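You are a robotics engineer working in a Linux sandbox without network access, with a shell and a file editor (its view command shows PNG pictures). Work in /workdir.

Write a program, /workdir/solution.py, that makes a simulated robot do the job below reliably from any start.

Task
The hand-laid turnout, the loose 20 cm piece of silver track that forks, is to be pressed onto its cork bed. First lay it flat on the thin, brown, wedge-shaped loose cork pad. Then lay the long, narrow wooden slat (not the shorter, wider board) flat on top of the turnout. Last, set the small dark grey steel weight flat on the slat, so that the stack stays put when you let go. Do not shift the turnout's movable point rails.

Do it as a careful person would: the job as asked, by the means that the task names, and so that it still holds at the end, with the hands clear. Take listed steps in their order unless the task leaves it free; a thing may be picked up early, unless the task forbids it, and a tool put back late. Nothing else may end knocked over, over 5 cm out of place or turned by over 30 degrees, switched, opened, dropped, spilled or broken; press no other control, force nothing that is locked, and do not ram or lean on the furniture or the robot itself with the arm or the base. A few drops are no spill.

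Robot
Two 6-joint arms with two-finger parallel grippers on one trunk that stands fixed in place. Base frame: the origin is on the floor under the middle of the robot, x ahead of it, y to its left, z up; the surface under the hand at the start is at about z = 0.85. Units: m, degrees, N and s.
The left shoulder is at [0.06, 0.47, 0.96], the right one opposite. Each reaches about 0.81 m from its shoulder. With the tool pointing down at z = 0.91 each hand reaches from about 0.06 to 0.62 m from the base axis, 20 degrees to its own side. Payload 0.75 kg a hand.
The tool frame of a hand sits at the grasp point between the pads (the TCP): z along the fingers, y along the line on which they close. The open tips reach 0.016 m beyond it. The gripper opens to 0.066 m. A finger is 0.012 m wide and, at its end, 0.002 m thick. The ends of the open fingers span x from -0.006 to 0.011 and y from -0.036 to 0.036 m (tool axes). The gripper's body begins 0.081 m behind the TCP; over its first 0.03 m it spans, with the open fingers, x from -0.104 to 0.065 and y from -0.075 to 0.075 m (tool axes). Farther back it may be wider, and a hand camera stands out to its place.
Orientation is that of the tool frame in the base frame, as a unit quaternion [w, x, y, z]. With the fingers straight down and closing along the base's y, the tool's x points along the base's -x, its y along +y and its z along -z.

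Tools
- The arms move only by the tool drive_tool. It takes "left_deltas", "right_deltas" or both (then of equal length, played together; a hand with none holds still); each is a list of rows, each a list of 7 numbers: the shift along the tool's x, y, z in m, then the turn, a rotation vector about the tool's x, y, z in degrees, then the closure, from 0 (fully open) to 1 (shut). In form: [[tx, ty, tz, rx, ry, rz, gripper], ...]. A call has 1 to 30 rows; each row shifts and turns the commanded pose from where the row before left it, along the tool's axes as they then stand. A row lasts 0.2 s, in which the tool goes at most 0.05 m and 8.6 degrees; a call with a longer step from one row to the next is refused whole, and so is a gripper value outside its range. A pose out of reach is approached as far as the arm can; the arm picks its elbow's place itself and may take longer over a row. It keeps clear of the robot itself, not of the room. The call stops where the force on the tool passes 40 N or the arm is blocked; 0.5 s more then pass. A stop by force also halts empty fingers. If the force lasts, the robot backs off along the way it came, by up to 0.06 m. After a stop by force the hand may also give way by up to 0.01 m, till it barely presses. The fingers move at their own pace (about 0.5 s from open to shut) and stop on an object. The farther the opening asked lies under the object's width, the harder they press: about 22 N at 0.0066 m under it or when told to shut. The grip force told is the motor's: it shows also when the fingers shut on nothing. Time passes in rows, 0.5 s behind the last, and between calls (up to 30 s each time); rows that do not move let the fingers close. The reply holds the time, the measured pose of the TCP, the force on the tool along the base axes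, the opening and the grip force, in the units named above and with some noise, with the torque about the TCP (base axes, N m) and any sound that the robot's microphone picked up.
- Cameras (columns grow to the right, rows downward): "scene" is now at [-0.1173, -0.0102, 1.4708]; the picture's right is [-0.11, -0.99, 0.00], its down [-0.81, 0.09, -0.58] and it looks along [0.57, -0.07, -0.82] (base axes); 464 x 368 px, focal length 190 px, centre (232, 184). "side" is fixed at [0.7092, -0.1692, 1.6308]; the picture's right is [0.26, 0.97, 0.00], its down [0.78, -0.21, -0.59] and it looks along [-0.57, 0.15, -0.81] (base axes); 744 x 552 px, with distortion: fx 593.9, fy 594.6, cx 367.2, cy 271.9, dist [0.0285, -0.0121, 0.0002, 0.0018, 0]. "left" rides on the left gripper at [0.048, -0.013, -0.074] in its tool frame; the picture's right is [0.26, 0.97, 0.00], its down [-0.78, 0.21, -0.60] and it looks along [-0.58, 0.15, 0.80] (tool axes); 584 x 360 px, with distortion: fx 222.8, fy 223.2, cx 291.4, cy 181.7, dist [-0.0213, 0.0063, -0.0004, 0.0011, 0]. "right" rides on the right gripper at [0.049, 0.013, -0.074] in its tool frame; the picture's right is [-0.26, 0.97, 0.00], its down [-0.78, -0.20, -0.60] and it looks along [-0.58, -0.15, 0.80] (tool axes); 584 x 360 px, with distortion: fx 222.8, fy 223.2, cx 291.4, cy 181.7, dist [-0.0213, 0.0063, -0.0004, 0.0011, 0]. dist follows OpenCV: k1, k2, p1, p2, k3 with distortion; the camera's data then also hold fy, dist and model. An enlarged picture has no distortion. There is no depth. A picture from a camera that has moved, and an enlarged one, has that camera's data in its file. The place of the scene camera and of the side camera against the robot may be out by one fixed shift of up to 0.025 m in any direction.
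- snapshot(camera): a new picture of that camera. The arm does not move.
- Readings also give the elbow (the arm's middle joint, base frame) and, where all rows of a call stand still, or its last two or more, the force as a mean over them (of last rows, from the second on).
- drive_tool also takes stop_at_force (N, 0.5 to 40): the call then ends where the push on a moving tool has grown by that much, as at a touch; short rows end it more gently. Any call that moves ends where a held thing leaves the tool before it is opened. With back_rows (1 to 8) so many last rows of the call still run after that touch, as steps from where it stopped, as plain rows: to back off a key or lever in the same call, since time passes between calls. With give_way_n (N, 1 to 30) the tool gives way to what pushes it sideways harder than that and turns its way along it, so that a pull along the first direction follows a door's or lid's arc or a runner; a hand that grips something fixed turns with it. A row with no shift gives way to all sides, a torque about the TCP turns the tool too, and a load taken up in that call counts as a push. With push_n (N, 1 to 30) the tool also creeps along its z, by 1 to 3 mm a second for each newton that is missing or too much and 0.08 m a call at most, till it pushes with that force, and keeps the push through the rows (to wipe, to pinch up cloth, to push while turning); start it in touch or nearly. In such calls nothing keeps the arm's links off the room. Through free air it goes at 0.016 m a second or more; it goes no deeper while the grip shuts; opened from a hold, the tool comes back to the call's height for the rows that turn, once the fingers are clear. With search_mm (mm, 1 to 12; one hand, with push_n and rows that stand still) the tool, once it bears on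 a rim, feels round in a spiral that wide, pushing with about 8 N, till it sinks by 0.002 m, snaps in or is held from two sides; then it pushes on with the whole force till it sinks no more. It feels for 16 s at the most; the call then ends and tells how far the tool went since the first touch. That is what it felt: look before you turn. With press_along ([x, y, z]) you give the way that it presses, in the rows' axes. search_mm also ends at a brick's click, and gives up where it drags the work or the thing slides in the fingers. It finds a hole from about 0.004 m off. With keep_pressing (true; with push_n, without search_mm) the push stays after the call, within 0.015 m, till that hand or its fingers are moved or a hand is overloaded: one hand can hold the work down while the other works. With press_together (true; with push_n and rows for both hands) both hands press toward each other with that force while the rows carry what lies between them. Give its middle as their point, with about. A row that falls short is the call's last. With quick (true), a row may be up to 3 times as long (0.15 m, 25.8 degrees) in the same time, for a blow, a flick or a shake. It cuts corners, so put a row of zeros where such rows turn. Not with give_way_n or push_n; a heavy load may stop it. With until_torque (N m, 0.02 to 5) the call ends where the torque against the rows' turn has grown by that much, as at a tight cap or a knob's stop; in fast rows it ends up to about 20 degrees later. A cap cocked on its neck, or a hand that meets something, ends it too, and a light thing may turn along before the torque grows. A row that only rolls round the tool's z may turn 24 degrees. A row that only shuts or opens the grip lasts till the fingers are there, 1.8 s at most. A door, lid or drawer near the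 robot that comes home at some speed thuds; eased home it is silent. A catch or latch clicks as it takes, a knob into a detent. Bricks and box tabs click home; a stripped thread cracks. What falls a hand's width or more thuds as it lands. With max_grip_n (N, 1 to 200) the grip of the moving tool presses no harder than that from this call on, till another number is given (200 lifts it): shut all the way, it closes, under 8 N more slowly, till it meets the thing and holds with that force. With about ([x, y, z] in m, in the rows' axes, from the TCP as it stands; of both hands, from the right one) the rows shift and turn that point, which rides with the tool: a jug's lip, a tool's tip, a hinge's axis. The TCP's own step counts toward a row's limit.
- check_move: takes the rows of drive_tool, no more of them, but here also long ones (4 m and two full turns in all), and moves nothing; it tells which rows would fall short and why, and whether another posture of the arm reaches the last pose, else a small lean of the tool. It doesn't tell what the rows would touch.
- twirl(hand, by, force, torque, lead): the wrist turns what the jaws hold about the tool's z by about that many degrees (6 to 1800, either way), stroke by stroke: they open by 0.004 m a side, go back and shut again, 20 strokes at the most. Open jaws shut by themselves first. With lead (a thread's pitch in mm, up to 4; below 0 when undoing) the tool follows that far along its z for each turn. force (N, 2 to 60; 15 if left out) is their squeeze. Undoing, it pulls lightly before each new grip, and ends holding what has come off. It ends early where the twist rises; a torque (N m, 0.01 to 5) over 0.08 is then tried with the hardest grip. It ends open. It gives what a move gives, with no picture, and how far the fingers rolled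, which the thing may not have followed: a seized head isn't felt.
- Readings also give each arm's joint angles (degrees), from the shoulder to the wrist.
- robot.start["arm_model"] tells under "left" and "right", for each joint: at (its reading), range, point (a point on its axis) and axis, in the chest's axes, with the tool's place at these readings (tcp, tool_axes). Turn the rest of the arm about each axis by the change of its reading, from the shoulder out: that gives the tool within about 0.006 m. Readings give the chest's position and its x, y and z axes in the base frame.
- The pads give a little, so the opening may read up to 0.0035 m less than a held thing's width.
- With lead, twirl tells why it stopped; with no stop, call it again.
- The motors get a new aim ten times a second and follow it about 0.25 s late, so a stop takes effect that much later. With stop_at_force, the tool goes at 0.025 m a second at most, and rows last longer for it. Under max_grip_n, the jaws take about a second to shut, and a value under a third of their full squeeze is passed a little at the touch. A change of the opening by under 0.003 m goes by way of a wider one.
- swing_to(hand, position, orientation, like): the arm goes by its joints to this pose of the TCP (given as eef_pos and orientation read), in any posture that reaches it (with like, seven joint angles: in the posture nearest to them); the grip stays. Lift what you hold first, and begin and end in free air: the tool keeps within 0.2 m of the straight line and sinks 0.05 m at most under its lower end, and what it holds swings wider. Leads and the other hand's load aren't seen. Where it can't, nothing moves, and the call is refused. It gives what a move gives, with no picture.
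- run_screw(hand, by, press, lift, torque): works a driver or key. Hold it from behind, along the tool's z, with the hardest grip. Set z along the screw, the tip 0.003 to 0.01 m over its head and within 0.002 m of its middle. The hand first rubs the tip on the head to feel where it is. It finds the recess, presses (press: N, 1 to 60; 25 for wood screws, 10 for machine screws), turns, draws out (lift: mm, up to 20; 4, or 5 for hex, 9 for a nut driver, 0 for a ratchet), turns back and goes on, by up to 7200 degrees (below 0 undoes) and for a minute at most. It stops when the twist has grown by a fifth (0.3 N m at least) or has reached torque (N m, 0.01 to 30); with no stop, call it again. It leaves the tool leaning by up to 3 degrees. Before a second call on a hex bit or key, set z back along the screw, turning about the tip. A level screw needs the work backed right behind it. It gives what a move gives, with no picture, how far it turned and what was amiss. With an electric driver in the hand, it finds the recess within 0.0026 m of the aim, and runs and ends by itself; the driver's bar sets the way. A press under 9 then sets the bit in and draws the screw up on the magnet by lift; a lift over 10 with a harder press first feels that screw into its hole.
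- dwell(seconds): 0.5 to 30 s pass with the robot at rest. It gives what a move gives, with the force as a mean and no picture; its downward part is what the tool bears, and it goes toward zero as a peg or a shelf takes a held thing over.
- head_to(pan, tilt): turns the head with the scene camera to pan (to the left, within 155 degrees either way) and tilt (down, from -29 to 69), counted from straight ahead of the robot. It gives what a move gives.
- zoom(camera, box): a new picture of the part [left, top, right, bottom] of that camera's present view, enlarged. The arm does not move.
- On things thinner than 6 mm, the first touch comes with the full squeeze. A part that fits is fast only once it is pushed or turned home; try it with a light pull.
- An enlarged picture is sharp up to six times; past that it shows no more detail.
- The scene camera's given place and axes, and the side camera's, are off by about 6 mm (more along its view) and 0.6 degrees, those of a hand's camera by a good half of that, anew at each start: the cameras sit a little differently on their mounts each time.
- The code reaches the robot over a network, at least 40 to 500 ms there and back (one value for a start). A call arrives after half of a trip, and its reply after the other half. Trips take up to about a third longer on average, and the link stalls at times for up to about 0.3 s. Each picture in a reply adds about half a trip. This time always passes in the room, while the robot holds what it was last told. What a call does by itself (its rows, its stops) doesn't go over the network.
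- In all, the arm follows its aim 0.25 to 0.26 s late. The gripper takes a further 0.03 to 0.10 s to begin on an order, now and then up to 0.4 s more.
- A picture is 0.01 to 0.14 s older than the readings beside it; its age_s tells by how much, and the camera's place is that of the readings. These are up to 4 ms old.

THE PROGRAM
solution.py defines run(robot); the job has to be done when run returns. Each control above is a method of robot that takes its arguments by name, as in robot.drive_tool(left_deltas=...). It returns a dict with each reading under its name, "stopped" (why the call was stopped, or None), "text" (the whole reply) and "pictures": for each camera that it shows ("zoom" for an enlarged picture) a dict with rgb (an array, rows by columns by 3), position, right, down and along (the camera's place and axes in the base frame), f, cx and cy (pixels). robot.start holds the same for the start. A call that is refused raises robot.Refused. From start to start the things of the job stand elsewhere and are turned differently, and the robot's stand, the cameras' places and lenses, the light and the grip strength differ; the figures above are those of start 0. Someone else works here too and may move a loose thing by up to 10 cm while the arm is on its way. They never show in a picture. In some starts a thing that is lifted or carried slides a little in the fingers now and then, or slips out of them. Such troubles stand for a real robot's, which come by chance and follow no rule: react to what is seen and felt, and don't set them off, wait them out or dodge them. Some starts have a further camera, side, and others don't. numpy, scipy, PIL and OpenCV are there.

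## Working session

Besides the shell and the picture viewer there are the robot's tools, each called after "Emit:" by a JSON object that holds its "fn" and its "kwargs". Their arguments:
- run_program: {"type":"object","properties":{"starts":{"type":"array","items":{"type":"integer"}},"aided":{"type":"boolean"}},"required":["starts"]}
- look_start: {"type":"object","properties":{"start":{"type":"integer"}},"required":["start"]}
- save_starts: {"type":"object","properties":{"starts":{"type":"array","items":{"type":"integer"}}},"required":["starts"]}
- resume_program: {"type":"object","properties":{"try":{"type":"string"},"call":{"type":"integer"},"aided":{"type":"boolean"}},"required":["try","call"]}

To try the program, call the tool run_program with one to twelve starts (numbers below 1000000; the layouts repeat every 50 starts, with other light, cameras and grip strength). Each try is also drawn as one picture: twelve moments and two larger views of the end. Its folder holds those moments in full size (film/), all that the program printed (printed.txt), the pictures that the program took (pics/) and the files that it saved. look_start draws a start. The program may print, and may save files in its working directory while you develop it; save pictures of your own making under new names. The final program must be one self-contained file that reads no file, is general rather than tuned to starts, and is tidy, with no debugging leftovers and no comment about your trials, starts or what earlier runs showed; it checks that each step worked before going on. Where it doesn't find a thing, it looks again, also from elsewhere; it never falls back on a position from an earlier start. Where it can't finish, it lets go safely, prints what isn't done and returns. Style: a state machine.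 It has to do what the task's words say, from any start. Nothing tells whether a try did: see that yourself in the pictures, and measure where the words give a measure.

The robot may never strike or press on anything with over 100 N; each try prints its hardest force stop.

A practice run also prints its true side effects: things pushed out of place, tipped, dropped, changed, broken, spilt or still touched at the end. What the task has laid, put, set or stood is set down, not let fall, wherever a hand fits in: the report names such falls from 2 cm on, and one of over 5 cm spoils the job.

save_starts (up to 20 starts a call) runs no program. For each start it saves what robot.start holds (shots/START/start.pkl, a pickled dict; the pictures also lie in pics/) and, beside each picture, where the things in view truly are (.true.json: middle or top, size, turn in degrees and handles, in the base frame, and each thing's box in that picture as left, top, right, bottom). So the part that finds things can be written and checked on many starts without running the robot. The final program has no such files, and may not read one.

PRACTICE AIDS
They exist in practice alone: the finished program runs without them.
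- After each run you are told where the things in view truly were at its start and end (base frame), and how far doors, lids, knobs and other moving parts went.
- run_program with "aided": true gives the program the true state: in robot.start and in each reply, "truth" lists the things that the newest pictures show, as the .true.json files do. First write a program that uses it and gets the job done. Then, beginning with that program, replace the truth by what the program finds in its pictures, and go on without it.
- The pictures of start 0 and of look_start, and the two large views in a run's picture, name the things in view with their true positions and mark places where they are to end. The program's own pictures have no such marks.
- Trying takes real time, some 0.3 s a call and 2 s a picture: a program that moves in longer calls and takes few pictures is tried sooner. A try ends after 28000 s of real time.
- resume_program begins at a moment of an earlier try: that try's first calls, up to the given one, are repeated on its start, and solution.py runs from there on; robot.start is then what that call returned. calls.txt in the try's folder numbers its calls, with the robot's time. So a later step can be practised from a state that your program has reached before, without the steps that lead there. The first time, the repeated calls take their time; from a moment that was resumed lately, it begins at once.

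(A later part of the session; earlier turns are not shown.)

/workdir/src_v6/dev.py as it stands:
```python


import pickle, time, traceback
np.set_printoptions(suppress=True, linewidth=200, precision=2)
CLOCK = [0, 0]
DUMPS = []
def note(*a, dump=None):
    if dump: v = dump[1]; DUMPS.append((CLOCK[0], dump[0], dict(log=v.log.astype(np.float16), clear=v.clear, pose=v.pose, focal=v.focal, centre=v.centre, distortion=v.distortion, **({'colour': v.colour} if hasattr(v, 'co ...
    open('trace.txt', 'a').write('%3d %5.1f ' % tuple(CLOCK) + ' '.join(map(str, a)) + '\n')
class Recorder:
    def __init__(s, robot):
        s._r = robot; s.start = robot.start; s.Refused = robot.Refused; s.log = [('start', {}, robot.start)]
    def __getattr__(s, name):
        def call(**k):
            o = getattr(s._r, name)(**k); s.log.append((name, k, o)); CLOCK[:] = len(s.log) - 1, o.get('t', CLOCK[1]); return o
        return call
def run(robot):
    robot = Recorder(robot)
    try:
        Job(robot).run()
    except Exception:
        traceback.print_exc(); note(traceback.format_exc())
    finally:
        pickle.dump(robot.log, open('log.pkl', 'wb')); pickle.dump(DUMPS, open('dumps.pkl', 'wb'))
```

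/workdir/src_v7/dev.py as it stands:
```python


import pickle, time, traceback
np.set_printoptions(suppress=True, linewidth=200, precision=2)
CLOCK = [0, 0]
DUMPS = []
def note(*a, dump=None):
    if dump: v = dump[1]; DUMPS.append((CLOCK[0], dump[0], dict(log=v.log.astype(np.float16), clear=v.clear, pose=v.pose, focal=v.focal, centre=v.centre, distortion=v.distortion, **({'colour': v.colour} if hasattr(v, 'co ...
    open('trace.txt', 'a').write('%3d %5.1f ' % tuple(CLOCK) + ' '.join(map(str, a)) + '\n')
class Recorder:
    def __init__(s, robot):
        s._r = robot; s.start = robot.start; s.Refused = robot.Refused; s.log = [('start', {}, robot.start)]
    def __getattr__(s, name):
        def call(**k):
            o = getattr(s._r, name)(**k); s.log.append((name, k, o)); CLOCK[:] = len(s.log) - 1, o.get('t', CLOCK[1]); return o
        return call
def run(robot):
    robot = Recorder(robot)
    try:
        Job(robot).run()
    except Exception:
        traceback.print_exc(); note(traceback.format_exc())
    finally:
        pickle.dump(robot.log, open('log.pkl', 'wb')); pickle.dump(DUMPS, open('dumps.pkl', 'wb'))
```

```bash
cd /workdir; grep -n "" runs/023_start78/trace.txt | sed -n '1,400p' | awk 'NR>0' | grep -n -E "PLAN|TROUBLE|travel|way |confirm|landed|grasped" | sed -n '1,200p' | tail -42 | cut -c1-220; cat src/dev.py; cat t47.py
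```

```text
157:157:105 166.8    grasped [-0.14 -0.54  0.78] [-0.36  0.1   0.14]
160:160:107 168.7    way 0.41 direct 0.59 (-30-60j) 0.5
161:161:107 168.7    travel [24, 24, 24]
172:172:117 182.1    landed [ 0.8  -1.21  0.84] [-0.15 -0.35 -0.22]
180:180:122 187.5 PLAN slat right offset 0.0 flip 180 pitch 0 seat [ 0.4  -0.15  0.86] 161 cost 0.3 
183:183:124 193.3    confirm slat [ 1.5   0.23 -0.26] score 0.89 share 0.74
185:185:126 196.6    confirm slat [1.5  0.45 0.1 ] score 0.86 share 0.73
203:203:140 212.8    grasped [-0.1  -0.68 -0.55] [-0.09  0.07 -0.03]
206:206:142 214.6    way 1.14 direct 1.16 (-30-60j) 1.0
207:207:142 214.6    way 0.07 direct 0.07 0j 0.5
208:208:142 214.6    way 0.07 direct 0.07 0j 0.5
209:209:142 214.6    travel [28, 28, 27]
210:210:143 217.7 TROUBLE right arm: stopped in row 6 (right hand): the held thing left the tool; the commanded pose is now the measured one
219:219:148 222.7 PLAN slat right offset -0.015 flip 180 pitch 0 seat [ 0.4  -0.15  0.86] 161 cost 3.2 
222:222:150 228.4    confirm slat [ 1.05  0.08 -0.2 ] score 0.86 share 0.67
224:224:152 231.9    confirm slat [0.98 0.45 0.1 ] score 0.79 share 0.66
238:238:162 244.6    grasped [-0.58 -1.06 -0.58] [-0.15  0.21 -0.43]
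241:241:164 246.4    way 1.13 direct 1.13 0j 0.5
242:242:164 246.4    way 0.00 direct 0.00 0j 0.5
243:243:164 246.4    way 0.00 direct 0.00 0j 0.5
244:244:164 246.4    travel [28, 28, 27]
246:246:166 249.2    confirm turnout [-0.22 -1.12 -0.08] score 0.79 share 0.43
247:247:166 249.2    way 0.66 direct 0.67 (30+30j) 0.5
248:248:166 249.2    travel [30, 30, 30]
256:256:173 258.5    landed [-0.73  0.06  3.3 ] [0.01 0.01 0.22]
264:264:178 264.1 PLAN weight right offset 0.0 flip 0 pitch 8 seat [ 0.4  -0.15  0.86] -19 cost 1.3 
267:267:180 269.7    confirm weight [ 0.45 -0.45  0.  ] score 0.88 share 1.00
269:269:182 272.7    confirm weight [ 0.45 -0.3   0.  ] score 0.86 share 1.00
282:282:191 285.6    grasped [-0.34  0.29  0.14] [ 0.04 -0.26  0.2 ]
283:283:192 288.1 TROUBLE right arm: stopped in row 6 (right hand): the held thing left the tool; the commanded pose is now the measured one
292:292:197 293.5 PLAN weight right offset 0.0 flip 180 pitch -8 seat [ 0.4  -0.15  0.86] -19 cost 3.8 
295:295:200 303.5    confirm weight [ 1.05 -0.52  0.17] score 0.87 share 1.00
297:297:202 307.0    confirm weight [ 1.05 -0.52  0.17] score 0.86 share 1.00
310:310:211 319.8    grasped [ 0.99 -0.69 -2.63] [ 0.02 -0.22 -0.08]
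314:314:213 321.6    way 0.21 direct 0.21 (30-30j) 0.5
315:315:213 321.6    way 1.36 direct 2.04 (90-30j) 0.75
316:316:213 321.6    way 0.21 direct 0.21 (30-30j) 0.5
317:317:213 321.6    travel [24, 24, 24]
320:320:215 326.1    confirm slat [-2.02 -0.   -0.46] score 0.87 share 0.22
321:321:215 326.1    way 0.60 direct 0.61 30j 0.5
322:322:215 326.1    travel [34, 34, 34]
332:332:223 335.9    landed [-0.21  0.41  2.43] [-0.15 -0.03  0.19]


import pickle, time, traceback
np.set_printoptions(suppress=True, linewidth=200, precision=2)
CLOCK = [0, 0]
def note(*a, dump=None):
    if dump:
        v = dump[1]
        if dump[0] != 'known':
            with open('dumps.seq', 'ab') as f: pickle.dump((CLOCK[0], dump[0], dict(log=v.log.astype(np.float16), clear=v.clear, pose=v.pose, focal=v.focal, centre=v.centre, distortion=v.distortion), *dump[2:]), f)
        return
    open('trace.txt', 'a').write('%3d %5.1f ' % tuple(CLOCK) + ' '.join(map(str, a)) + '\n')
class Recorder:
    def __init__(s, robot):
        s._r = robot; s.start = robot.start; s.Refused = robot.Refused; s.keep('start', {}, robot.start)
    def keep(s, *item):
        with open('log.seq', 'ab') as f: pickle.dump(item, f)
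    def __getattr__(s, name):
        def call(**k):
            o = getattr(s._r, name)(**k); s.keep(name, k, o); CLOCK[:] = CLOCK[0] + 1, o.get('t', CLOCK[1]); return o
        return call
def run(robot):
    try:
        Job(Recorder(robot)).run()
    except Exception:
        traceback.print_exc(); note(traceback.format_exc())
import sys,pickle,numpy as np
L=__import__('rd').rd(f'runs/{sys.argv[1]}')
last=None
for i,(n,k,o) in enumerate(L):
    tt={t['name']:t for t in o.get('truth') or []}
    if tt:
        s=' '.join('%s %s %.1f'%(nm[:5],np.round(1e3*np.array(tt[nm]['centre']),1),tt[nm].get('yaw',0)) for nm in ('hand-laid turnout','cork turnout pad','wooden slat','steel gluing weight') if nm in tt)
        s+=' blades %s bar %s'%(tt.get('point blades',{}).get('now'),tt.get('throw bar',{}).get('now'))
        if s!=last: print(i,n,k.get('camera'),'%.0f'%o.get('t',0),s)
        last=s
```

```bash
cd /workdir; cat src/a_shapes.py; sed -n 275,292p src/c_job.py
```

```text
# ---------------------------------------------------------------- the things of the job

# From the logarithms of red, green and blue to lightness (which counts little), yellowness and redness.
HUES = np.float32([[1 / 12, 0.5, 0.7], [1 / 12, 0.5, -0.7], [1 / 12, -1, 0]])


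class Shape:
    """A flat thing with one straight side, given by its widths (to the left) at stations along it, in mm.

    Its frame lies in the middle of its underside, with x toward the wider end. Its tint is its
    colour against the bench top's, in HUES; its mix of the HUES is higher on it than around it.
    """

    def __init__(self, name, stations, widths, height, tint, tolerance, mix=None, rim_height=None,
                 fringe=0, grips=(0,), overhang=0):
        def midway(station, half):
            """The frame midway between the sides over a stretch of them, and the width there."""
            near, middle, far = np.interp((station - half, station, station + half), stations, widths)
            return level_pose(station / 1000, middle / 2000, 0, np.degrees((far - near) / 4 / half)), abs(middle) / 1000

        self.name, self.height, self.face = name, height / 1000, pose((0, 0, (rim_height or height) / 1000))
        self.tint, self.tolerance, self.mix = np.array(tint), tolerance, mix
        self.length = (stations[-1] - stations[0] + 2 * overhang) / 1000
        self.period = 180 if widths[0] == widths[-1] else 360
        frame, self.width = midway(0, stations[-1])
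        self.holds = [(inverse(frame) @ hold, width) for hold, width in (midway(station, 5) for station in grips)]
        corners = [(stations[0], 0, 0), (stations[-1], 0, 0)] + [(x, y, 0) for x, y in zip(stations, widths)][::-1]
        self.corners = carry(inverse(frame), np.array(corners) / 1000)
        rim, normals = [], []
        outline = self.corners @ (1, 1j, 0)
        for first, side in zip(outline, np.roll(outline, -1) - outline):
            count = int(abs(side) / (0.003 if abs(side.real) > abs(side.imag) else 0.002))
            rim += [first + side * (k + 1) / (count + 1) for k in range(count)]
            normals += [-1j * side / abs(side) * np.sign(widths[0])] * count
        self.normals = np.array(normals)
        self.rim = np.array(rim) - 1j * self.normals.imag * fringe / 1000

    def _shade(self, view, colours, seen, xs, ys):
        """A value that is higher on the thing than around it: its mix, or else the likeness to its colour."""
        if self.mix:
            return colours @ np.float32(self.mix)
        if isinstance(view, BenchMap):
            own = view.colour @ HUES + self.tint
        else:               # a hand casts shadows, so the colour along the thing's middle line stands in
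            core = seen & (np.abs(xs) < 0.42 * self.length)[:, None] & (np.abs(ys) < 0.27 * self.width)
            near = np.exp(-np.abs(xs[:, None] - xs) / 0.004)
            own = (near @ (colours * core[..., None]).sum(1) / (near @ core.sum(1) + 1e-30)[:, None])[:, None]
        return np.float32(0.5 / (1 + np.square((masked_blur(colours, seen, 1) - own) / 0.075).sum(2)))

    def _edges(self, view, frame, xs, ys, sigma):
        """Which way the shade falls off in a plane, as arrows of length 0 to 1, and where that is seen."""
        cell = xs[1] - xs[0]
        pixels = cell * view.focal[0] / np.linalg.norm(view.eye - frame[:3, 3])
        colours, seen = view.sample(plane_points(frame, xs, ys), blur(view.log @ HUES, max(0.3, 0.4 * pixels)),
                                    view.clear)
        shade = masked_blur(self._shade(view, colours, seen, xs, ys), seen, sigma / cell)
        if self.mix:        # wipes out thin lines, such as a neighbour's shaded side
            shade = cv2.morphologyEx(shade, cv2.MORPH_OPEN, disc(int(0.003 / cell)))
        steps = np.stack([cv2.Sobel(shade, -1, 0, 1), cv2.Sobel(shade, -1, 1, 0)], -1) * -0.31 * sigma / cell
        seen = shrink(seen, int(sigma / cell) + 1)
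        steps *= seen[..., None]
        strongest = cv2.dilate(np.linalg.norm(steps, axis=2), disc(int(1.5 * sigma / cell)))
        return np.float32(np.dstack([steps / np.hypot(strongest, 0.07)[..., None], seen]))

    def _matcher(self, view, place, margin):
        """A function that tells how well rims (complex, in the face's plane) show, and how much of each is in view."""
        cell = 0.0005
        xs, ys = [np.arange(-half, half, cell) for half in np.abs(self.corners).max(0)[:2] + margin]
        field = self._edges(view, place @ self.face, xs, ys, 0.0012)

        def match(rims, normals):
            spots = (rims - xs[0] - 1j * ys[0]) / cell
            found = cv2.remap(field, np.float32(spots.imag), np.float32(spots.real), cv2.INTER_LINEAR)
            return ((found[..., 0] + 1j * found[..., 1]) * np.conj(normals)).real.mean(1), found[..., 2].mean(1)
        return match

    def fit(self, view, place, reach=0.006, scale=1):
        """The best place near the given one, how well the rim shows there, and how much of it is in view."""
        match = self._matcher(view, place, 2 * reach + 0.008)
        steps, best = LATTICE * (1, 1, 2 / self.length), np.zeros(3)
        for span in (reach, reach / 4, reach / 16):
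            tries = best + span * steps
            spin = np.exp(1j * tries[:, 2:])
            support, share = match(scale * self.rim * spin + tries[:, :1] + 1j * tries[:, 1:2], self.normals * spin)
            index = (support - 0.01 * np.square(tries * (1, 1, self.length / 2) / reach).sum(1)).argmax()
            best = tries[index]
        found = place @ level_pose(*best[:2], 0, np.degrees(best[2]))
        return found, support[index] / max(share[index], 0.1), share[index]

    def fit_in_fingers(self, view, place):
        """The place of a bevelled, dark thing that may have slid along and down between the fingers."""
        view = copy.copy(view)
        view.clear = np.ones_like(view.clear)
        eye = carry(inverse(place @ self.face), view.eye)
        foot = eye @ (1, 1j, 0)
        along, down = np.mgrid[-0.018:0.018:0.0005, -0.003:0.017:0.00025].reshape(2, -1, 1)
        rims = foot + (0.97 * self.rim + along - foot) * eye[2] / (eye[2] + down)
        support, _ = self._matcher(view, place, 0.025)(rims, self.normals)
        best = support.argmax()
        note('   in fingers %.1f %.1f %.2f' % (1e3 * along[best, 0], 1e3 * down[best, 0], support[best]))
        return place @ pose((along[best, 0], 0, -down[best, 0])) if support[best] > 0.55 else place

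    def _candidates(self, bench, count=4):
        """The likeliest places on the bench, whichever way the thing is turned."""
        cell = 0.0025
        xs, ys = np.arange(0.14, 0.68, cell), np.arange(-0.46, 0.48, cell)
        margin = int(self.length / 2 / cell) + 4
        field = self._edges(bench, raised(self.face, BENCH_Z), xs, ys, cell)
        along, across = np.pad(field[..., 0], margin), np.pad(field[..., 1], margin)
        best, yaws = np.zeros((2, len(xs), len(ys)), np.float32)
        for yaw in np.arange(0, self.period, 0.7 / self.length):
            spin, score = np.exp(1j * np.radians(yaw)), np.zeros_like(best)
            for point, normal in zip(self.rim[::2] * spin / cell, self.normals[::2] * spin):
                row, column = round(point.real) + margin, round(point.imag) + margin
                window = np.s_[row:row + len(xs), column:column + len(ys)]
                score += cv2.addWeighted(along[window], normal.real, across[window], normal.imag, 0)
            yaws[score > best], best = yaw, np.maximum(best, score)
        places = []
        for _ in range(count):
            row, column = np.unravel_index(best.argmax(), best.shape)
            places += [level_pose(xs[row], ys[column], BENCH_Z, yaws[row, column] + flip)
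                       for flip in range(0, self.period, 180)]
            cv2.circle(best, (int(column), int(row)), int(0.03 / cell), 0, -1)
        return places

    def _off_colour(self, bench, place):
        """How far the colour within the rim is from the thing's own."""
        inside = np.outer((0.2, 0.5, 0.8), self.rim)
        points = carry(place @ self.face, np.stack([inside.real, inside.imag, 0 * inside.real], -1))
        colours, seen = bench.sample(points, blur(bench.log, 1), bench.clear)
        if seen.sum() < 10:
            return 0
        return np.linalg.norm((np.median(colours[seen], 0) - bench.colour) @ HUES - self.tint)

    def find(self, bench, expected=None, least=0.66):
        """The best place on a map that has the thing's colour and shows its outline at least so well, or None.

        Where the thing is expected, less of its outline has to be in view.
        """
        best, top = None, least
        for guess in ([] if expected is None else [expected]) + self._candidates(bench):
            place, score, share = self.fit(bench, guess)
            score -= 0.15 * (1 - share)
            in_view = share > (0.2 if guess is expected else 0.55)
            if score > top and in_view and self._off_colour(bench, place) < self.tolerance:
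                best, top = place, score
        note('   find', self.name, None if best is None else (best[:3, 3] * 1e3, round(yaw_of(best), 1)), '%.2f' % top)
        return best

    def apparent_size(self, bench):
        """How large the thing looks on a map, against its true size; None if it is not found."""
        place = self.find(bench)
        if place is not None:
            return max(np.arange(0.94, 1.062, 0.0025), key=lambda scale: self.fit(bench, place, 0.004, scale)[1])

    def offset(self, place, other):
        """How far another place is from this one: lengthwise, sideways (m) and turned (degrees)."""
        relative = inverse(place) @ other
        return np.array([relative[0, 3], relative[1, 3], wrap(yaw_of(relative), self.period)])

    def near(self, place, other, limits):
        return all(np.abs(self.offset(place, other)) < limits)

    def footprint(self, place, margin=0.0):
        """The corners of the convex area that the thing covers, with a margin around it."""
        half = np.abs(self.corners[:, 0]).max()
        corners = self.corners * (self.length / 2 / half, 1, 0)
        return carry(place, corners + margin * np.sign(corners))

    def body(self, place, margin):
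        footprint = self.footprint(place, margin)
        return np.vstack([footprint, footprint + place[:3, 2] * self.height])


PAD = Shape("cork pad", (-59.5, 59.5), (27.5, 43.5), 3, tint=(-0.089, 0.124, 0.033), tolerance=0.045)
TURNOUT = Shape("turnout", (-87, -60, -30, 0, 40, 90), (-17.5, -18, -19.5, -23.2, -29.3, -36.8), 3,
                tint=(-0.125, -0.16, -0.028), tolerance=0.13, mix=(-1.8, -0.85, 0), rim_height=0.2,
                fringe=0.5, grips=(-37, -47, 20, 42), overhang=13)
SLAT = Shape("slat", (-84, 84), (32, 32), 4, tint=(-0.038, 0.088, 0), tolerance=0.035,
             grips=(0, -15, 15, -30, 30, -50, 50))
WEIGHT = Shape("weight", (-25, 25), (25, 25), 20, tint=(-0.075, -0.37, -0.078), tolerance=0.1, mix=(0, -1, 0))
STACK = (PAD, TURNOUT, SLAT, WEIGHT)
POINT_RAILS = [(x, y, 0) for x in (-0.1, 0.005) for y in (-0.012, 0.012)]     # their area, in the turnout's frame


def below(shape):
    """The thing that this one is to lie on."""
    return STACK[STACK.index(shape) - 1]


def overlap(first, second):
    """Whether two footprints overlap."""
    hulls = [cv2.convexHull(np.float32(1000 * corners[:, :2])) for corners in (first, second)]
    return cv2.intersectConvexConvex(*hulls)[0] > 1
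def plan_tipping(scene, arms, failed):
    """Options for a weight that lies on its side: it is taken by its ends and rolled past its tipping point."""
    room, ends = scene.room(WEIGHT), (level_pose(0, 0, 0, 90), WEIGHT.length)
    spots, cramped = free_spots(WEIGHT, room)
    options = []
    for arm, flip, pitch in product(arms, (0, 180), (24, -24)):
        grip, rolled = Grip(arm, WEIGHT, ends, flip, pitch), Grip(arm, WEIGHT, ends, flip, -pitch)
        costs = grip.cost(flat(scene.places[WEIGHT]), spots) + rolled.cost(spots, spots) + 5 * cramped
        on_edge = raised(rolled.hand(cheapest_spot(spots, costs)) @ inverse(grip.hand(np.eye(4))), 0.0055)
        options.append((costs.min() + grip.taking_cost(scene, room, failed), grip, on_edge, "spot"))
    return options


def plan_way(scene, grip, held, end):
    """The cost of the best way to carry a load to a pose of the hand, and the pose at that way's bend.

    The load is to stay over the bench and, as it may sag or slip, not to pass over other things.
    """
```

```bash
cd /workdir; cat src/b_arm.py
```

```text
# ---------------------------------------------------------------- arms

class Trouble(Exception):
    """A step did not work out; the job goes on from a fresh look at the bench."""


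class Chain:
    """The kinematics of one arm, in its six moving joints (degrees)."""

    JOINTS = [0, 1, 3, 4, 5, 6]

    def __init__(self, model, chest):
        self.rest = np.array(model["at"])[self.JOINTS]
        self.limits = np.array(model["range"])[self.JOINTS]
        self.points = carry(chest, model["point"])[self.JOINTS]
        axes = np.array(model["axis"])[self.JOINTS] @ chest[:3, :3].T
        self.axes = axes / np.linalg.norm(axes, axis=1)[:, None]
        self.tool = chest @ pose(model["tcp"], Rotation.from_matrix(np.array(model["tool_axes"]).T).as_matrix())

    def _links(self, joints):
        links = [np.eye(4)]
        for axis, point, angle in zip(self.axes, self.points, joints - self.rest):
            rotation = turn(axis * angle)
            links.append(links[-1] @ pose(point - rotation @ point, rotation))
        return links

    def forward(self, joints):
        return self._links(joints)[-1] @ self.tool

    def solve(self, target, joints):
        """The joints nearest to the given ones that reach the target, or come as near as they can."""
        joints = np.array(joints, float)
        for _ in range(30):
            links = self._links(joints)
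            tool = links[-1] @ self.tool
            shift, spin = gap(tool, target)
            if np.abs(shift).max() < 1e-5 and np.abs(spin).max() < 2e-3:
                break
            axes = np.array([link[:3, :3] @ axis for link, axis in zip(links, self.axes)])
            levers = tool[:3, 3] - [carry(link, point) for link, point in zip(links, self.points)]
            jacobian = np.vstack([np.cross(axes, levers).T, axes.T])
            error = np.append(np.degrees(shift), spin)
            step = np.linalg.solve(jacobian.T @ jacobian + 1e-6 * np.eye(6), jacobian.T @ error)
            joints += step * min(1, 25 / np.abs(step).max())
            joints[2] = max(joints[2], 19)
        return joints


class Arm:
    """One arm, steered by where its hand truly is on the bench map.

    Each picture of the hand's camera refines the model of the joints' offsets. Friction holds
    each joint back by a lag that depends on the way it turns; the commands lead by that lag.
    """

    MODEL_SPREAD = np.array([2.0] * 6 + [0.001] * 3 + [0.3] * 3 + [0.015, 0.015, 0.003] + [0.3, 0.3, 0.6])
    LAG = np.array([[-0.15, 0.28, -0.03, -0.1, -0.3, -0.15],       # of a joint that turns up
                    [0.15, 2.45, 0.85, 0.1, 0.22, 0.15]])          # of one that turns down
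    DEAD_BAND = np.array([0.08, 0.25, 0.15, 0.2, 0.2, 0.3])        # no joint is reversed for less
    # From shoulder to wrist. The straighter the arm, the sooner its friction reads as a force that stops it.
    EASY_STRETCH, SAFE_STRETCH, FULL_STRETCH = 0.555, 0.586, 0.599

    def __init__(self, robot, side):
        start = robot.start
        self.robot, self.side = robot, side
        self.chain = Chain(start["arm_model"][side],
                           pose(start["chest position"], np.array(start["chest axes"]).T))
        self.shoulder = self.chain.points[1]
        self.lag, self.drift, self.way = self.LAG, np.zeros((2, 6)), np.zeros(6)
        self.asked_opening, self.easy_stretch = FULL_OPENING, self.EASY_STRETCH
        self.sightings = []
        self.model, self.nudge = np.zeros(18), np.eye(4)
        self._read(start)
        self.aim = self.joints.copy()
        view = View(start["pictures"][side])
        view.pose = inverse(self.reading) @ view.pose
        view.fit_fingers(self.opening)
        self.mount = view.pose

    def _read(self, reply):
        w, x, y, z = reply[self.side + "_orientation"]
        self.reading = pose(reply[self.side + "_eef_pos"], Rotation.from_quat([x, y, z, w]).as_matrix())
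        self.joints = self.chain.solve(self.reading, np.array(reply[self.side + "_joint angles"])[Chain.JOINTS])
        self.opening = reply[self.side + "_gripper_width"]
        self.grip_force = reply[self.side + "_grasp_force"]
        self.bears = reply[self.side + "_ft_force"][2] > 15     # more than the joints' friction accounts for

    # ---- where the hand is

    @staticmethod
    def _frames(model):
        """The map's pose against the robot and the camera's against its drawn place."""
        middle = np.array([0.35, 0, BENCH_Z])
        rotation = turn(model[15:18])
        return pose(middle + model[12:15] - rotation @ middle, rotation), pose(model[6:9], turn(model[9:12]))

    def _predict(self, model, joints):
        outer, inner = self._frames(model)
        return outer @ self.chain.forward(joints + model[:6]) @ inner

    @property
    def hand(self):
        return self.nudge @ self._predict(self.model, self.joints)

    def joints_for(self, hand, near):
        outer, inner = self._frames(self.model)
        target = inverse(self.nudge @ outer) @ hand @ inverse(inner)
        return self.chain.solve(target, near + self.model[:6]) - self.model[:6]

    def learn(self, view, joints):
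        """Takes in a registered picture of the hand's camera, made at these joints."""
        hand = view.pose @ inverse(self.mount)
        self.sightings = [sighting for sighting in self.sightings[-11:]
                          if np.abs(sighting[0] - joints).max() > 3] + [(joints, hand)]

        def misfit(scaled):
            gaps = [gap(self._predict(scaled * self.MODEL_SPREAD, at), seen) for at, seen in self.sightings]
            return np.concatenate([scaled] + [np.append(shift / 0.0005, spin / 0.12) for shift, spin in gaps])

        self.model = least_squares(misfit, self.model / self.MODEL_SPREAD, max_nfev=4).x * self.MODEL_SPREAD
        self.nudge = hand @ inverse(self._predict(self.model, joints))

    def look(self, bench, held=None):
        """A picture of the hand's camera with its true pose. `held` are the corners of a load, in the hand's frame."""
        view = View(self.robot.snapshot(camera=self.side)["pictures"][self.side])
        view.hide_fingers()
        for search in (False, True):
            view.pose = self.hand @ self.mount
            backdrop = view if held is None else view.without(carry(self.hand, held))
            if bench.register(backdrop, search):
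                note('   look', *[g * k for g, k in zip(gap(self.hand, backdrop.pose @ inverse(self.mount)), (1e3, 1))], search)
                self.learn(backdrop, self.joints)
                break
            note('   registration failed', search)
        view.pose = self.hand @ self.mount
        return view

    def bearing(self, places):
        """Direction and distance from the shoulder to places on the map, as complex numbers."""
        return places - self._shoulder() @ (1, 1j, 0)

    def _shoulder(self):
        return carry(self.nudge @ self._frames(self.model)[0], self.shoulder)

    def stretch(self, wrists, height):
        """How far from the shoulder the wrist is at these places (complex) and this height."""
        return np.hypot(np.abs(self.bearing(wrists)), height - self._shoulder()[2])

    def within_reach(self, hand):
        """The hand's pose, drawn toward the shoulder as far as it takes to keep the elbow well bent."""
        wrist = carry(hand, (0, 0, -HAND_LENGTH))
        out = self.bearing(wrist @ (1, 1j, 0))
        reach = np.sqrt((self.easy_stretch + 0.023) ** 2 - (wrist[2] - self._shoulder()[2]) ** 2)
        back = out * min(0, reach / abs(out) - 1)
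        return pose((back.real, back.imag, 0)) @ hand

    def leaning(self, hand):
        """The hand's pose, leant about the fingertips toward the shoulder if it is out of reach otherwise."""
        tip = pose(carry(hand, TIP))
        axis = -1j * np.exp(1j * np.angle(self.bearing(tip[:3, 3] @ (1, 1j, 0))))
        for angle in range(13):
            leant = tip @ pose(rotation=turn((angle * axis.real, angle * axis.imag, 0))) @ inverse(tip) @ hand
            wrist = carry(leant, (0, 0, -HAND_LENGTH))
            if self.stretch(wrist @ (1, 1j, 0), wrist[2] + 0.015) < self.SAFE_STRETCH:
                break
        return leant

    # ---- moving

    def _drive(self, aims, **options):
        """Sends one row for each set of commanded joints."""
        rows, last = [], self.chain.forward(self.aim)
        closure = float(np.clip(1 - self.asked_opening / FULL_OPENING, 0, 1))
        for aim in aims:
            goal = self.chain.forward(aim)
            shift, spin = gap(last, goal)
            count = int(max(np.linalg.norm(shift) / 0.048, np.linalg.norm(spin) / 8.4)) + 1
            for step in [between(last, goal, (k + 1) / count) for k in range(count)]:
                delta = inverse(last) @ step
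                rows.append([*map(float, delta[:3, 3]), *map(float, turn_vector(delta[:3, :3])), closure])
                last = step
        for first in range(0, len(rows), 30):
            reply = self.robot.drive_tool(**{self.side + "_deltas": rows[first:first + 30]}, **options)
            self._read(reply)
            if reply["stopped"]:
                self.aim, self.way = self.joints.copy(), np.zeros(6)
                if "force" in reply["stopped"]:
                    self.easy_stretch = max(self.easy_stretch - 0.008, 0.53)
                raise Trouble(f"{self.side} arm: {reply['stopped']}")
        self.aim = aims[-1]

    def _load(self, hand):
        """Each joint's lag against its usual one: the shoulder's grows with the reach."""
        return np.array([1, np.linalg.norm((hand[:3, 3] - self.shoulder)[:2]) / 0.5, 1, 1, 1, 1])

    def _follow(self, hands, free):
        """Leads the hand through the poses, a row each. In free air it also learns the lags."""
        joints, aim, aims, start = self.joints, self.aim, [], self.hand[:3, 3]
        for hand in hands:
            goal = self.joints_for(hand, joints)
            moving = ((goal - joints) * self.way > 0) | (np.abs(goal - joints) > self.DEAD_BAND)
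            self.way = np.where(moving, np.sign(goal - joints), self.way)
            lags = self._load(hand) * self.lag + np.exp(-np.linalg.norm(hand[:3, 3] - start) / 0.02) * self.drift
            aim = np.where(moving, goal - np.where(self.way > 0, *lags), aim)
            joints = np.where(moving, goal, joints)
            aims.append(aim)
        self._drive(aims + aims[-1:])
        if free:
            extra = np.clip(self.joints - self.aim - self._load(self.hand) * self.lag, -0.6, 0.6)
            extra *= [self.way > 0, self.way < 0]
            self.lag, self.drift = self.lag + 0.12 * extra, 0.7 * extra

    def twist(self, hand):
        """How far the hand is turned against the line of the arm; the wrist cannot pass half a turn."""
        return wrap(yaw_of(hand @ FINGERS_DOWN) - np.angle(self.bearing(hand[:3, 3] @ (1, 1j, 0)), deg=True))

    def swing(self, start, goal):
        """The hand's turn about the vertical between two poses, the way round that the wrist allows."""
        twist = self.twist(goal) - self.twist(start)
        return twist + wrap(yaw_of(goal @ FINGERS_DOWN) - yaw_of(start @ FINGERS_DOWN) - twist)

    def route(self, *goals, step=0.025):
        """The hand's poses on straight ways from one goal to the next."""
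        hands = [self.hand]
        for goal in goals:
            start = hands[-1]
            swing = self.swing(start, goal)
            unturned = pose(goal[:3, 3], turn((0, 0, -swing)) @ goal[:3, :3])
            shift, lean = gap(start, unturned)
            count = int(max(np.linalg.norm(shift) / step, np.linalg.norm(lean) / 4, abs(swing) / 7)) + 1
            for share in np.arange(1, count + 1) / count:
                hand = between(start, unturned, share)
                hands.append(pose(hand[:3, 3], turn((0, 0, share * swing)) @ hand[:3, :3]))
        return hands

    def move(self, *goals, step=0.025, free=True):
        self._follow(self.route(*goals, step=step)[1:], free)

    def height_over(self, goal):
        return self.hand[2, 3] - goal[2, 3]

    def settle(self, goal, height):
        """Corrects the hand until it stands over the goal at about this height, or bears on something."""
        for _ in range(6):
            shift, spin = gap(self.hand, goal)
            now = self.height_over(goal)
            note('   settle', shift * 1e3, spin)
            aligned = np.hypot(*shift[:2]) < 0.0013 and np.abs(spin).max() < 0.7
            if self.bears or aligned and -0.003 < now - height < 0.0015:
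                return
            self.move(raised(goal, now - 0.0003 if -0.002 < now - height < 0 else height), step=0.003)
        if np.hypot(*gap(self.hand, goal)[0][:2]) > 0.004:
            raise Trouble(f"the {self.side} hand does not get to its goal")

    def _sink(self, goal, depth):
        """Lowers the hand toward the goal and past it, yielding the height asked for after each small step."""
        height = self.height_over(goal)
        while height > -depth:
            height = min(height, self.height_over(goal)) - np.clip(height / 3, 0.001, 0.004)
            self.move(raised(goal, height), step=0.002, free=height > 0.003)
            note('   down %.1f' % (height * 1e3), gap(goal, self.hand)[0] * 1e3, gap(goal, self.hand)[1])
            yield height

    def lower(self, goal):
        """Lowers the hand until it is at the goal, bears on something, or stalls though asked to go past it."""
        for height in self._sink(goal, 0.003):
            if self.height_over(goal) < 0.0007 or self.bears or height < min(self.height_over(goal) - 0.003, 0):
                return

    def touch(self, goal, opening):
        """Lowers the hand until it stalls or the fingertips rub, which shows as force in a short closing stroke."""
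        self.asked_opening = opening + 0.0035
        for height in self._sink(goal, 0.008):
            if self.height_over(goal) > height + 0.008:
                raise Trouble(f"the {self.side} fingers have come down on something")
            if min(height, self.height_over(goal)) < 0.002:
                self.set_opening(opening)
                note('   rub %.1f %.1f' % (self.grip_force, 1e3 * (self.opening - opening)))
                if self.grip_force > 0.9 or height < min(self.height_over(goal) - 0.0036, -0.002):
                    return
                self.asked_opening = opening + 0.0035
        raise Trouble(f"the {self.side} hand finds nothing to land on")

    def upright(self, x, y, z):
        """The hand pointing down, with y counted toward the arm's own side."""
        return pose((x, y if self.side == "left" else -y, z)) @ FINGERS_DOWN

    def park(self):
        """Swings the hand out of the head's view, by its joints."""
        target = self.upright(0.26, 0.37, 1.12)
        x, y, z, w = Rotation.from_matrix(target[:3, :3]).as_quat()
        like = np.insert(self.chain.solve(target, self.chain.rest), 2, 0)
        self._read(self.robot.swing_to(hand=self.side, position=[float(v) for v in target[:3, 3]],
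                                       orientation=[float(v) for v in (w, x, y, z)],
                                       like=[float(v) for v in like]))
        self.aim, self.way = self.chain.solve(target, self.joints), np.zeros(6)

    def set_opening(self, opening, limit=200):
        self.asked_opening = opening
        self._drive([self.aim], max_grip_n=limit)

    def pinch(self, width):
        """Closes slowly, so as not to jolt the thing, and squeezes once it is there. Tells whether it is."""
        for limit in (7, 7, 11, 16):
            self.set_opening(width - 0.005, limit)
            note('   pinch', limit, '%.1f %.1f' % (self.opening * 1e3, self.grip_force))
            if self.opening < width + 0.001:
                break
        if abs(self.opening - width) < 0.003:
            self.set_opening(0)
            note('   squeeze %.1f %.1f' % (self.opening * 1e3, self.grip_force))
        return abs(self.opening - width) < 0.003
```

```bash
cd /workdir; cat src/a_base.py
```

```text
import copy
from itertools import product

import cv2
import numpy as np
from scipy.optimize import least_squares
from scipy.spatial.transform import Rotation

BENCH_Z = 0.85
TIP = np.array([0.003, 0, 0.0157])     # the middle between the fingertips, from the TCP
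HAND_LENGTH = 0.2                      # from the wrist to the TCP
FULL_OPENING = 0.066


# ---------------------------------------------------------------- poses (4 x 4 matrices)

def pose(position=(0, 0, 0), rotation=np.eye(3)):
    matrix = np.eye(4)
    matrix[:3, :3], matrix[:3, 3] = rotation, position
    return matrix


def turn(vector):
    """Rotation matrix of a rotation vector in degrees."""
    return cv2.Rodrigues(np.radians(np.array(vector, float)))[0]


def turn_vector(rotation):
    return Rotation.from_matrix(rotation).as_rotvec(degrees=True)


def level_pose(x, y, z, yaw):
    return pose((x, y, z), turn((0, 0, yaw)))


def yaw_of(matrix):
    return np.degrees(np.arctan2(matrix[1, 0], matrix[0, 0]))


def wrap(angle, period=360):
    return (angle + period / 2) % period - period / 2


def raised(matrix, height):
    return pose((0, 0, height)) @ matrix


def carry(matrix, points):
    return np.asarray(points, float) @ matrix[:3, :3].T + matrix[:3, 3]


def inverse(matrix):
    return np.linalg.inv(matrix)


def gap(a, b):
    """Shift (m) and turn (degrees) that lead from pose a to pose b."""
    return b[:3, 3] - a[:3, 3], turn_vector(b[:3, :3] @ a[:3, :3].T)


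def between(a, b, share):
    shift, spin = gap(a, b)
    return pose(a[:3, 3] + share * shift, turn(share * spin) @ a[:3, :3])


FINGERS_DOWN = pose(rotation=np.diag([-1.0, 1.0, -1.0]))


# ---------------------------------------------------------------- pictures

def blur(image, sigma):
    return cv2.GaussianBlur(image, (0, 0), sigma)


def masked_blur(image, mask, sigma):
    mask = np.float32(mask if image.ndim == 2 else np.dstack([mask] * 3))
    return blur(image * mask, sigma) / (blur(mask, sigma) + 1e-4)


def disc(radius):
    return cv2.getStructuringElement(cv2.MORPH_ELLIPSE, (2 * radius + 1, 2 * radius + 1))


def shrink(mask, radius):
    return cv2.erode(mask.astype(np.uint8), disc(radius)) > 0


def grow(mask, radius):
    return cv2.dilate(mask.astype(np.uint8), disc(radius)) > 0


LATTICE = np.stack(np.meshgrid(*[np.linspace(-1, 1, 11)] * 3), -1).reshape(-1, 3)


def plane_points(frame, xs, ys):
    """A grid in the xy plane of a frame: rows run along x, columns along y."""
    x, y = np.meshgrid(xs, ys, indexing="ij")
    return carry(frame, np.stack([x, y, np.zeros_like(x)], -1))


class View:
    """A picture, as logarithms of its colours, with the camera that took it."""

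    def __init__(self, picture):
        self.log = np.log(np.asarray(picture["rgb"], np.float32) + 4)
        axes = np.array([picture["right"], picture["down"], picture["along"]], float).T
        self.pose = pose(picture["position"], Rotation.from_matrix(axes).as_matrix())
        self.focal = np.array([picture["f"], picture.get("fy", picture["f"])], float)
        self.centre = np.array([picture["cx"], picture["cy"]], float) - 0.5
        self.distortion = np.array(picture.get("dist", np.zeros(5)), float)
        self.clear = np.ones(self.log.shape[:2], bool)

    @property
    def eye(self):
        return self.pose[:3, 3]

    def project(self, points):
        local = carry(inverse(self.pose), points)
        depth = np.maximum(local[..., 2], 1e-3)
        x, y = local[..., 0] / depth, local[..., 1] / depth
        k1, k2, p1, p2, k3 = self.distortion
        r = np.minimum(x * x + y * y, 4)
        gain = 1 + r * (k1 + r * (k2 + r * k3))
        bent = [x * gain + 2 * p1 * x * y + p2 * (r + 2 * x * x),
                y * gain + 2 * p2 * x * y + p1 * (r + 2 * y * y)]
        return np.stack(bent, -1) * self.focal + self.centre

    def covered_by(self, points):
        """The pixels that a convex body with these corners hides."""
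        hull = cv2.convexHull(np.round(self.project(points)).astype(np.int32))
        return cv2.fillConvexPoly(np.zeros(self.clear.shape, np.uint8), hull, 1) > 0

    def without(self, points):
        """The same view with a convex body left out."""
        view = copy.copy(self)
        view.clear = self.clear & ~self.covered_by(points)
        return view

    def hide_fingers(self):
        """Leaves out the large dark parts that reach in from the picture's lower edge."""
        light = blur(self.log.mean(2), 1)
        dark = grow(shrink(light < np.percentile(light, 90) - 1.05, 3), 3)
        labels = cv2.connectedComponents(dark.astype(np.uint8))[1]
        self.clear = ~grow(dark & np.isin(labels, labels[-1]), 2)

    def fit_fingers(self, opening):
        """Moves a hand's camera, placed in the hand's frame, to where the fingers' outline fits; returns how well."""
        edges = []
        for side in (1, -1):
            flare = 0.083 if side * self.eye[1] > 0 else 0.21
            outline = np.array([[(-1.3 - 30 * flare, 0, -14), (-1.3 - 3 * flare, 0, 13)], [(0.4, 0, 16), (5.6, 0, 16)],
                                [(9.5, 2, 13), (13.3, 8, -4)]])
            edges += list(((outline / 1000 + (0, opening / 2, 0)) * (1, side, 1))[:, ::side])
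        rim = np.array([np.linspace(*edge, 7) for edge in edges])
        along = np.diff(self.project(np.array(edges)), axis=1)
        outward = along[..., ::-1] * (1, -1) / np.linalg.norm(along, axis=2, keepdims=True)
        for span, sigma in ((0.011, 3), (0.003, 1.5), (0.0008, 1.2)):
            light = blur(np.exp(self.log).mean(2), sigma)
            steps = np.stack([cv2.Sobel(light, -1, 1, 0), cv2.Sobel(light, -1, 0, 1)], -1)
            strongest = cv2.dilate(np.linalg.norm(steps, axis=2), disc(int(2 * sigma)))
            steps /= np.hypot(strongest, 3 / sigma * cv2.erode(light, disc(int(3 * sigma))))[..., None]
            pixels = self.project(rim.reshape(-1, 3) - span * LATTICE[:, None]).astype(np.float32)
            found = cv2.remap(steps, pixels, None, cv2.INTER_LINEAR).reshape(-1, *rim.shape[:2], 2)
            support = (found * outward).sum(3).mean((1, 2))
            self.pose = pose(span * LATTICE[support.argmax()]) @ self.pose
        return support.max()

    def sample(self, points, image, mask):
        """The image at a grid of points in space, and which of them lie inside the mask."""
        pixels = self.project(points).astype(np.float32)
        values = cv2.remap(image, pixels, None, cv2.INTER_LINEAR, borderMode=cv2.BORDER_REPLICATE)
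        return values, cv2.remap(mask.astype(np.float32), pixels, None, cv2.INTER_LINEAR) > 0.99


def bare_wood(log, valid):
    """Pixels that have the colour of the bench top and lie on no sharp edge."""
    log = blur(log, 0.8)
    light, warmth = log.mean(2), log[..., 0] - log[..., 2]
    top = np.percentile(light[valid], 85)
    usual = np.median(warmth[valid & (light > top - 0.3)])
    slope = np.hypot(cv2.Sobel(light, -1, 1, 0), cv2.Sobel(light, -1, 0, 1)) / 8
    wood = valid & (light > top - 0.7) & (warmth > usual - 0.22) & (warmth < usual + 0.3)
    return shrink(wood & (slope < 0.05), 2)


def grain(grey, mask, sigma):
    """The wood's fine pattern, freed from lighting and contrast."""
    detail = (masked_blur(grey, mask, sigma) - masked_blur(grey, mask, 3 * sigma)) * mask
    return detail / (np.sqrt(masked_blur(detail * detail, mask, 6 * sigma)) + 0.003)


def pose_jacobian(rays, slope_x, slope_y):
    """How a picture laid onto the bench changes as its camera shifts and turns."""
    shift = np.stack([slope_x, slope_y, -(slope_x * rays[:, 0] + slope_y * rays[:, 1]) / rays[:, 2]], 1)
    return np.hstack([shift, np.cross(rays, shift)])


class BenchMap(View):
    """The scene camera's views joined into one that looks straight down, a pixel to a millimetre.

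    The grain of the bench top in it tells where a hand's camera truly is.
    """

    XS = np.arange(0.12, 0.70, 0.001)
    YS = np.arange(-0.50, 0.52, 0.001)

    def __init__(self, views):
        eye = views[0].eye
        self.points = plane_points(pose((0, 0, BENCH_Z)), self.XS, self.YS)
        total, weights = 0, 0
        for view in views:
            colours, seen = view.sample(self.points, view.log, view.clear)
            weight = cv2.distanceTransform(seen.astype(np.uint8), cv2.DIST_L2, 3) ** 2
            total, weights = total + colours * weight[..., None], weights + weight
        super().__init__({"rgb": np.exp(total / (weights[..., None] + 1e-6)) - 4, "position": eye,
                          "right": (0, 1, 0), "down": (1, 0, 0), "along": (0, 0, -1),
                          "f": 1000 * (eye[2] - BENCH_Z), "cx": 1000 * (eye[1] - self.YS[0]) + 0.5,
                          "cy": 1000 * (eye[0] - self.XS[0]) + 0.5})
        self.clear = weights > 0
        self.wood = bare_wood(self.log, self.clear)
        self.grey = self.log.mean(2)
        self.colour = np.median(self.log[self.wood], 0)
        bright = shrink(blur(self.grey, 1.5) > self.colour.mean() - 0.3, 5)
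        _, labels, stats, _ = cv2.connectedComponentsWithStats(bright.astype(np.uint8))
        largest = cv2.findNonZero((labels == 1 + stats[1:, cv2.CC_STAT_AREA].argmax()).astype(np.uint8))
        self.clear &= grow(cv2.fillConvexPoly(np.zeros(labels.shape, np.uint8), cv2.convexHull(largest), 1), 5)
        self.wood &= self.clear
        self.log = np.log(blur(np.exp(self.log), 0.9))      # evens out the black speckles that sharpening leaves

    def distance_to(self, mask):
        """A function that tells how far places (complex) are from the marked part of the map."""
        distance = cv2.distanceTransform((~mask).astype(np.uint8), cv2.DIST_L2, 3) / 1000

        def look_up(places):
            rows = np.clip((1000 * (places.real - self.XS[0])).astype(int), 0, len(self.XS) - 1)
            columns = np.clip((1000 * (places.imag - self.YS[0])).astype(int), 0, len(self.YS) - 1)
            return distance[rows, columns]
        return look_up

    def _window(self, view, cell):
        """Points, grey values and wood mask of the map under a camera, in cells of `cell` mm."""
        height = view.eye[2] - BENCH_Z
        middle = view.eye - 0.6 * height * view.pose[:3, 2] / view.pose[2, 2]
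        reach = min(0.3, 1.7 * height)
        spans = []
        for axis, centre in zip((self.XS, self.YS), middle):
            first, last = np.searchsorted(axis, (centre - reach, centre + reach))
            spans.append(slice(first, last - (last - first) % cell))
        parts = [layer[tuple(spans)].astype(np.float32) for layer in (self.points, self.grey, self.wood)]
        points, grey, wood = [cv2.resize(part, None, fx=1 / cell, fy=1 / cell, interpolation=cv2.INTER_AREA)
                              for part in parts]
        return points, grey, wood > 0.99

    @staticmethod
    def _lay(view, grey, wood, points):
        """A hand's picture laid onto the bench, without the parts that are too far off to be sharp."""
        values, valid = view.sample(points, grey, wood)
        rays = points - view.eye
        footprint = np.linalg.norm(rays, axis=2) * (rays @ view.pose[:3, 2]) / -rays[..., 2] / view.focal[0]
        return values, valid & (footprint < 0.004)

    def _search(self, view, grey, wood):
        """Moves the view to where its grain fits best, within 6 cm and 6 degrees."""
        cell, margin = 3, 20
        points, map_grey, map_wood = self._window(view, cell)
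        pattern = np.pad(grain(map_grey, map_wood, 1.5), margin)
        start, best = view.pose, (-1, view.pose)
        for yaw in (-6, -3, 0, 3, 6):
            view.pose = pose(start[:3, 3], turn((0, 0, yaw)) @ start[:3, :3])
            values, valid = self._lay(view, blur(grey, 1), wood, points)
            patch = grain(values, valid, 1.5)
            energy = cv2.matchTemplate(pattern ** 2, valid.astype(np.float32), cv2.TM_CCORR)
            score = cv2.matchTemplate(pattern, patch, cv2.TM_CCORR) / np.sqrt((energy + 10) * ((patch ** 2).sum() + 10))
            row, column = np.unravel_index(score.argmax(), score.shape)
            if score.max() > best[0]:
                best = score.max(), pose(np.array([row - margin, column - margin, 0]) * cell / 1000) @ view.pose
        view.pose = best[1]

    def register(self, view, search=False):
        """Corrects the view's pose by the grain.

        Returns the normal equations of the last step, or None if the grain does not match. Their
        unknowns are the camera's shift and turn and the tilt of the camera that made the map.
        """
        grey, wood = view.log.mean(2), bare_wood(view.log, view.clear)
        if search:
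            self._search(view, grey, wood)
        for cell, sigma in ((3, 1.3), (2, 1.0), (1, 1.1)):
            points, map_grey, map_wood = self._window(view, cell)
            smooth = blur(grey, max(0.3, 0.27e-3 * cell * view.focal[0] / (view.eye[2] - BENCH_Z)))
            for _ in range(8):
                values, valid = self._lay(view, smooth, wood, points)
                valid &= map_wood
                used = shrink(valid, 1)
                if used.sum() * cell ** 2 < 2000:
                    return None
                seen, known = grain(values, valid, sigma), grain(map_grey, valid, sigma)
                slopes = [cv2.Sobel(seen + known, -1, dx, 1 - dx)[used] / (0.016 * cell) for dx in (0, 1)]
                jacobian = np.hstack([pose_jacobian(points[used] - view.eye, *slopes),
                                      -pose_jacobian(points[used] - self.eye, *slopes)[:, 3:5]])
                weighted = jacobian / (0.1 + masked_blur((seen - known) ** 2, valid, 4)[used, None])
                matrix, vector = weighted.T @ jacobian, weighted.T @ (seen - known)[used]
                step = 1.5 * np.linalg.solve(matrix[:6, :6], vector[:6])
                if np.abs(step[:3]).max() > 0.25 * (view.eye[2] - BENCH_Z):
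                    return None
                view.pose = pose(view.eye + step[:3], turn(np.degrees(step[3:])) @ view.pose[:3, :3])
                if np.abs(step[:3]).max() < 5e-5 * cell and np.abs(step[3:]).max() < 3e-4 * cell:
                    break
        return (matrix, vector) if np.corrcoef(seen[used], known[used])[0, 1] > 0.45 else None


def camera_tilt(equations):
    """The turn of the map's camera that makes the map agree best with several registered views."""
    matrix, vector = np.eye(2) / np.radians(0.2) ** 2, np.zeros(2)
    for full, right in equations:
        coupling = full[6:, :6] @ np.linalg.inv(full[:6, :6])
        matrix += full[6:, 6:] - coupling @ full[:6, 6:]
        vector += right[6:] - coupling @ right[:6]
    return np.append(np.degrees(np.linalg.solve(matrix, vector)), 0)
```

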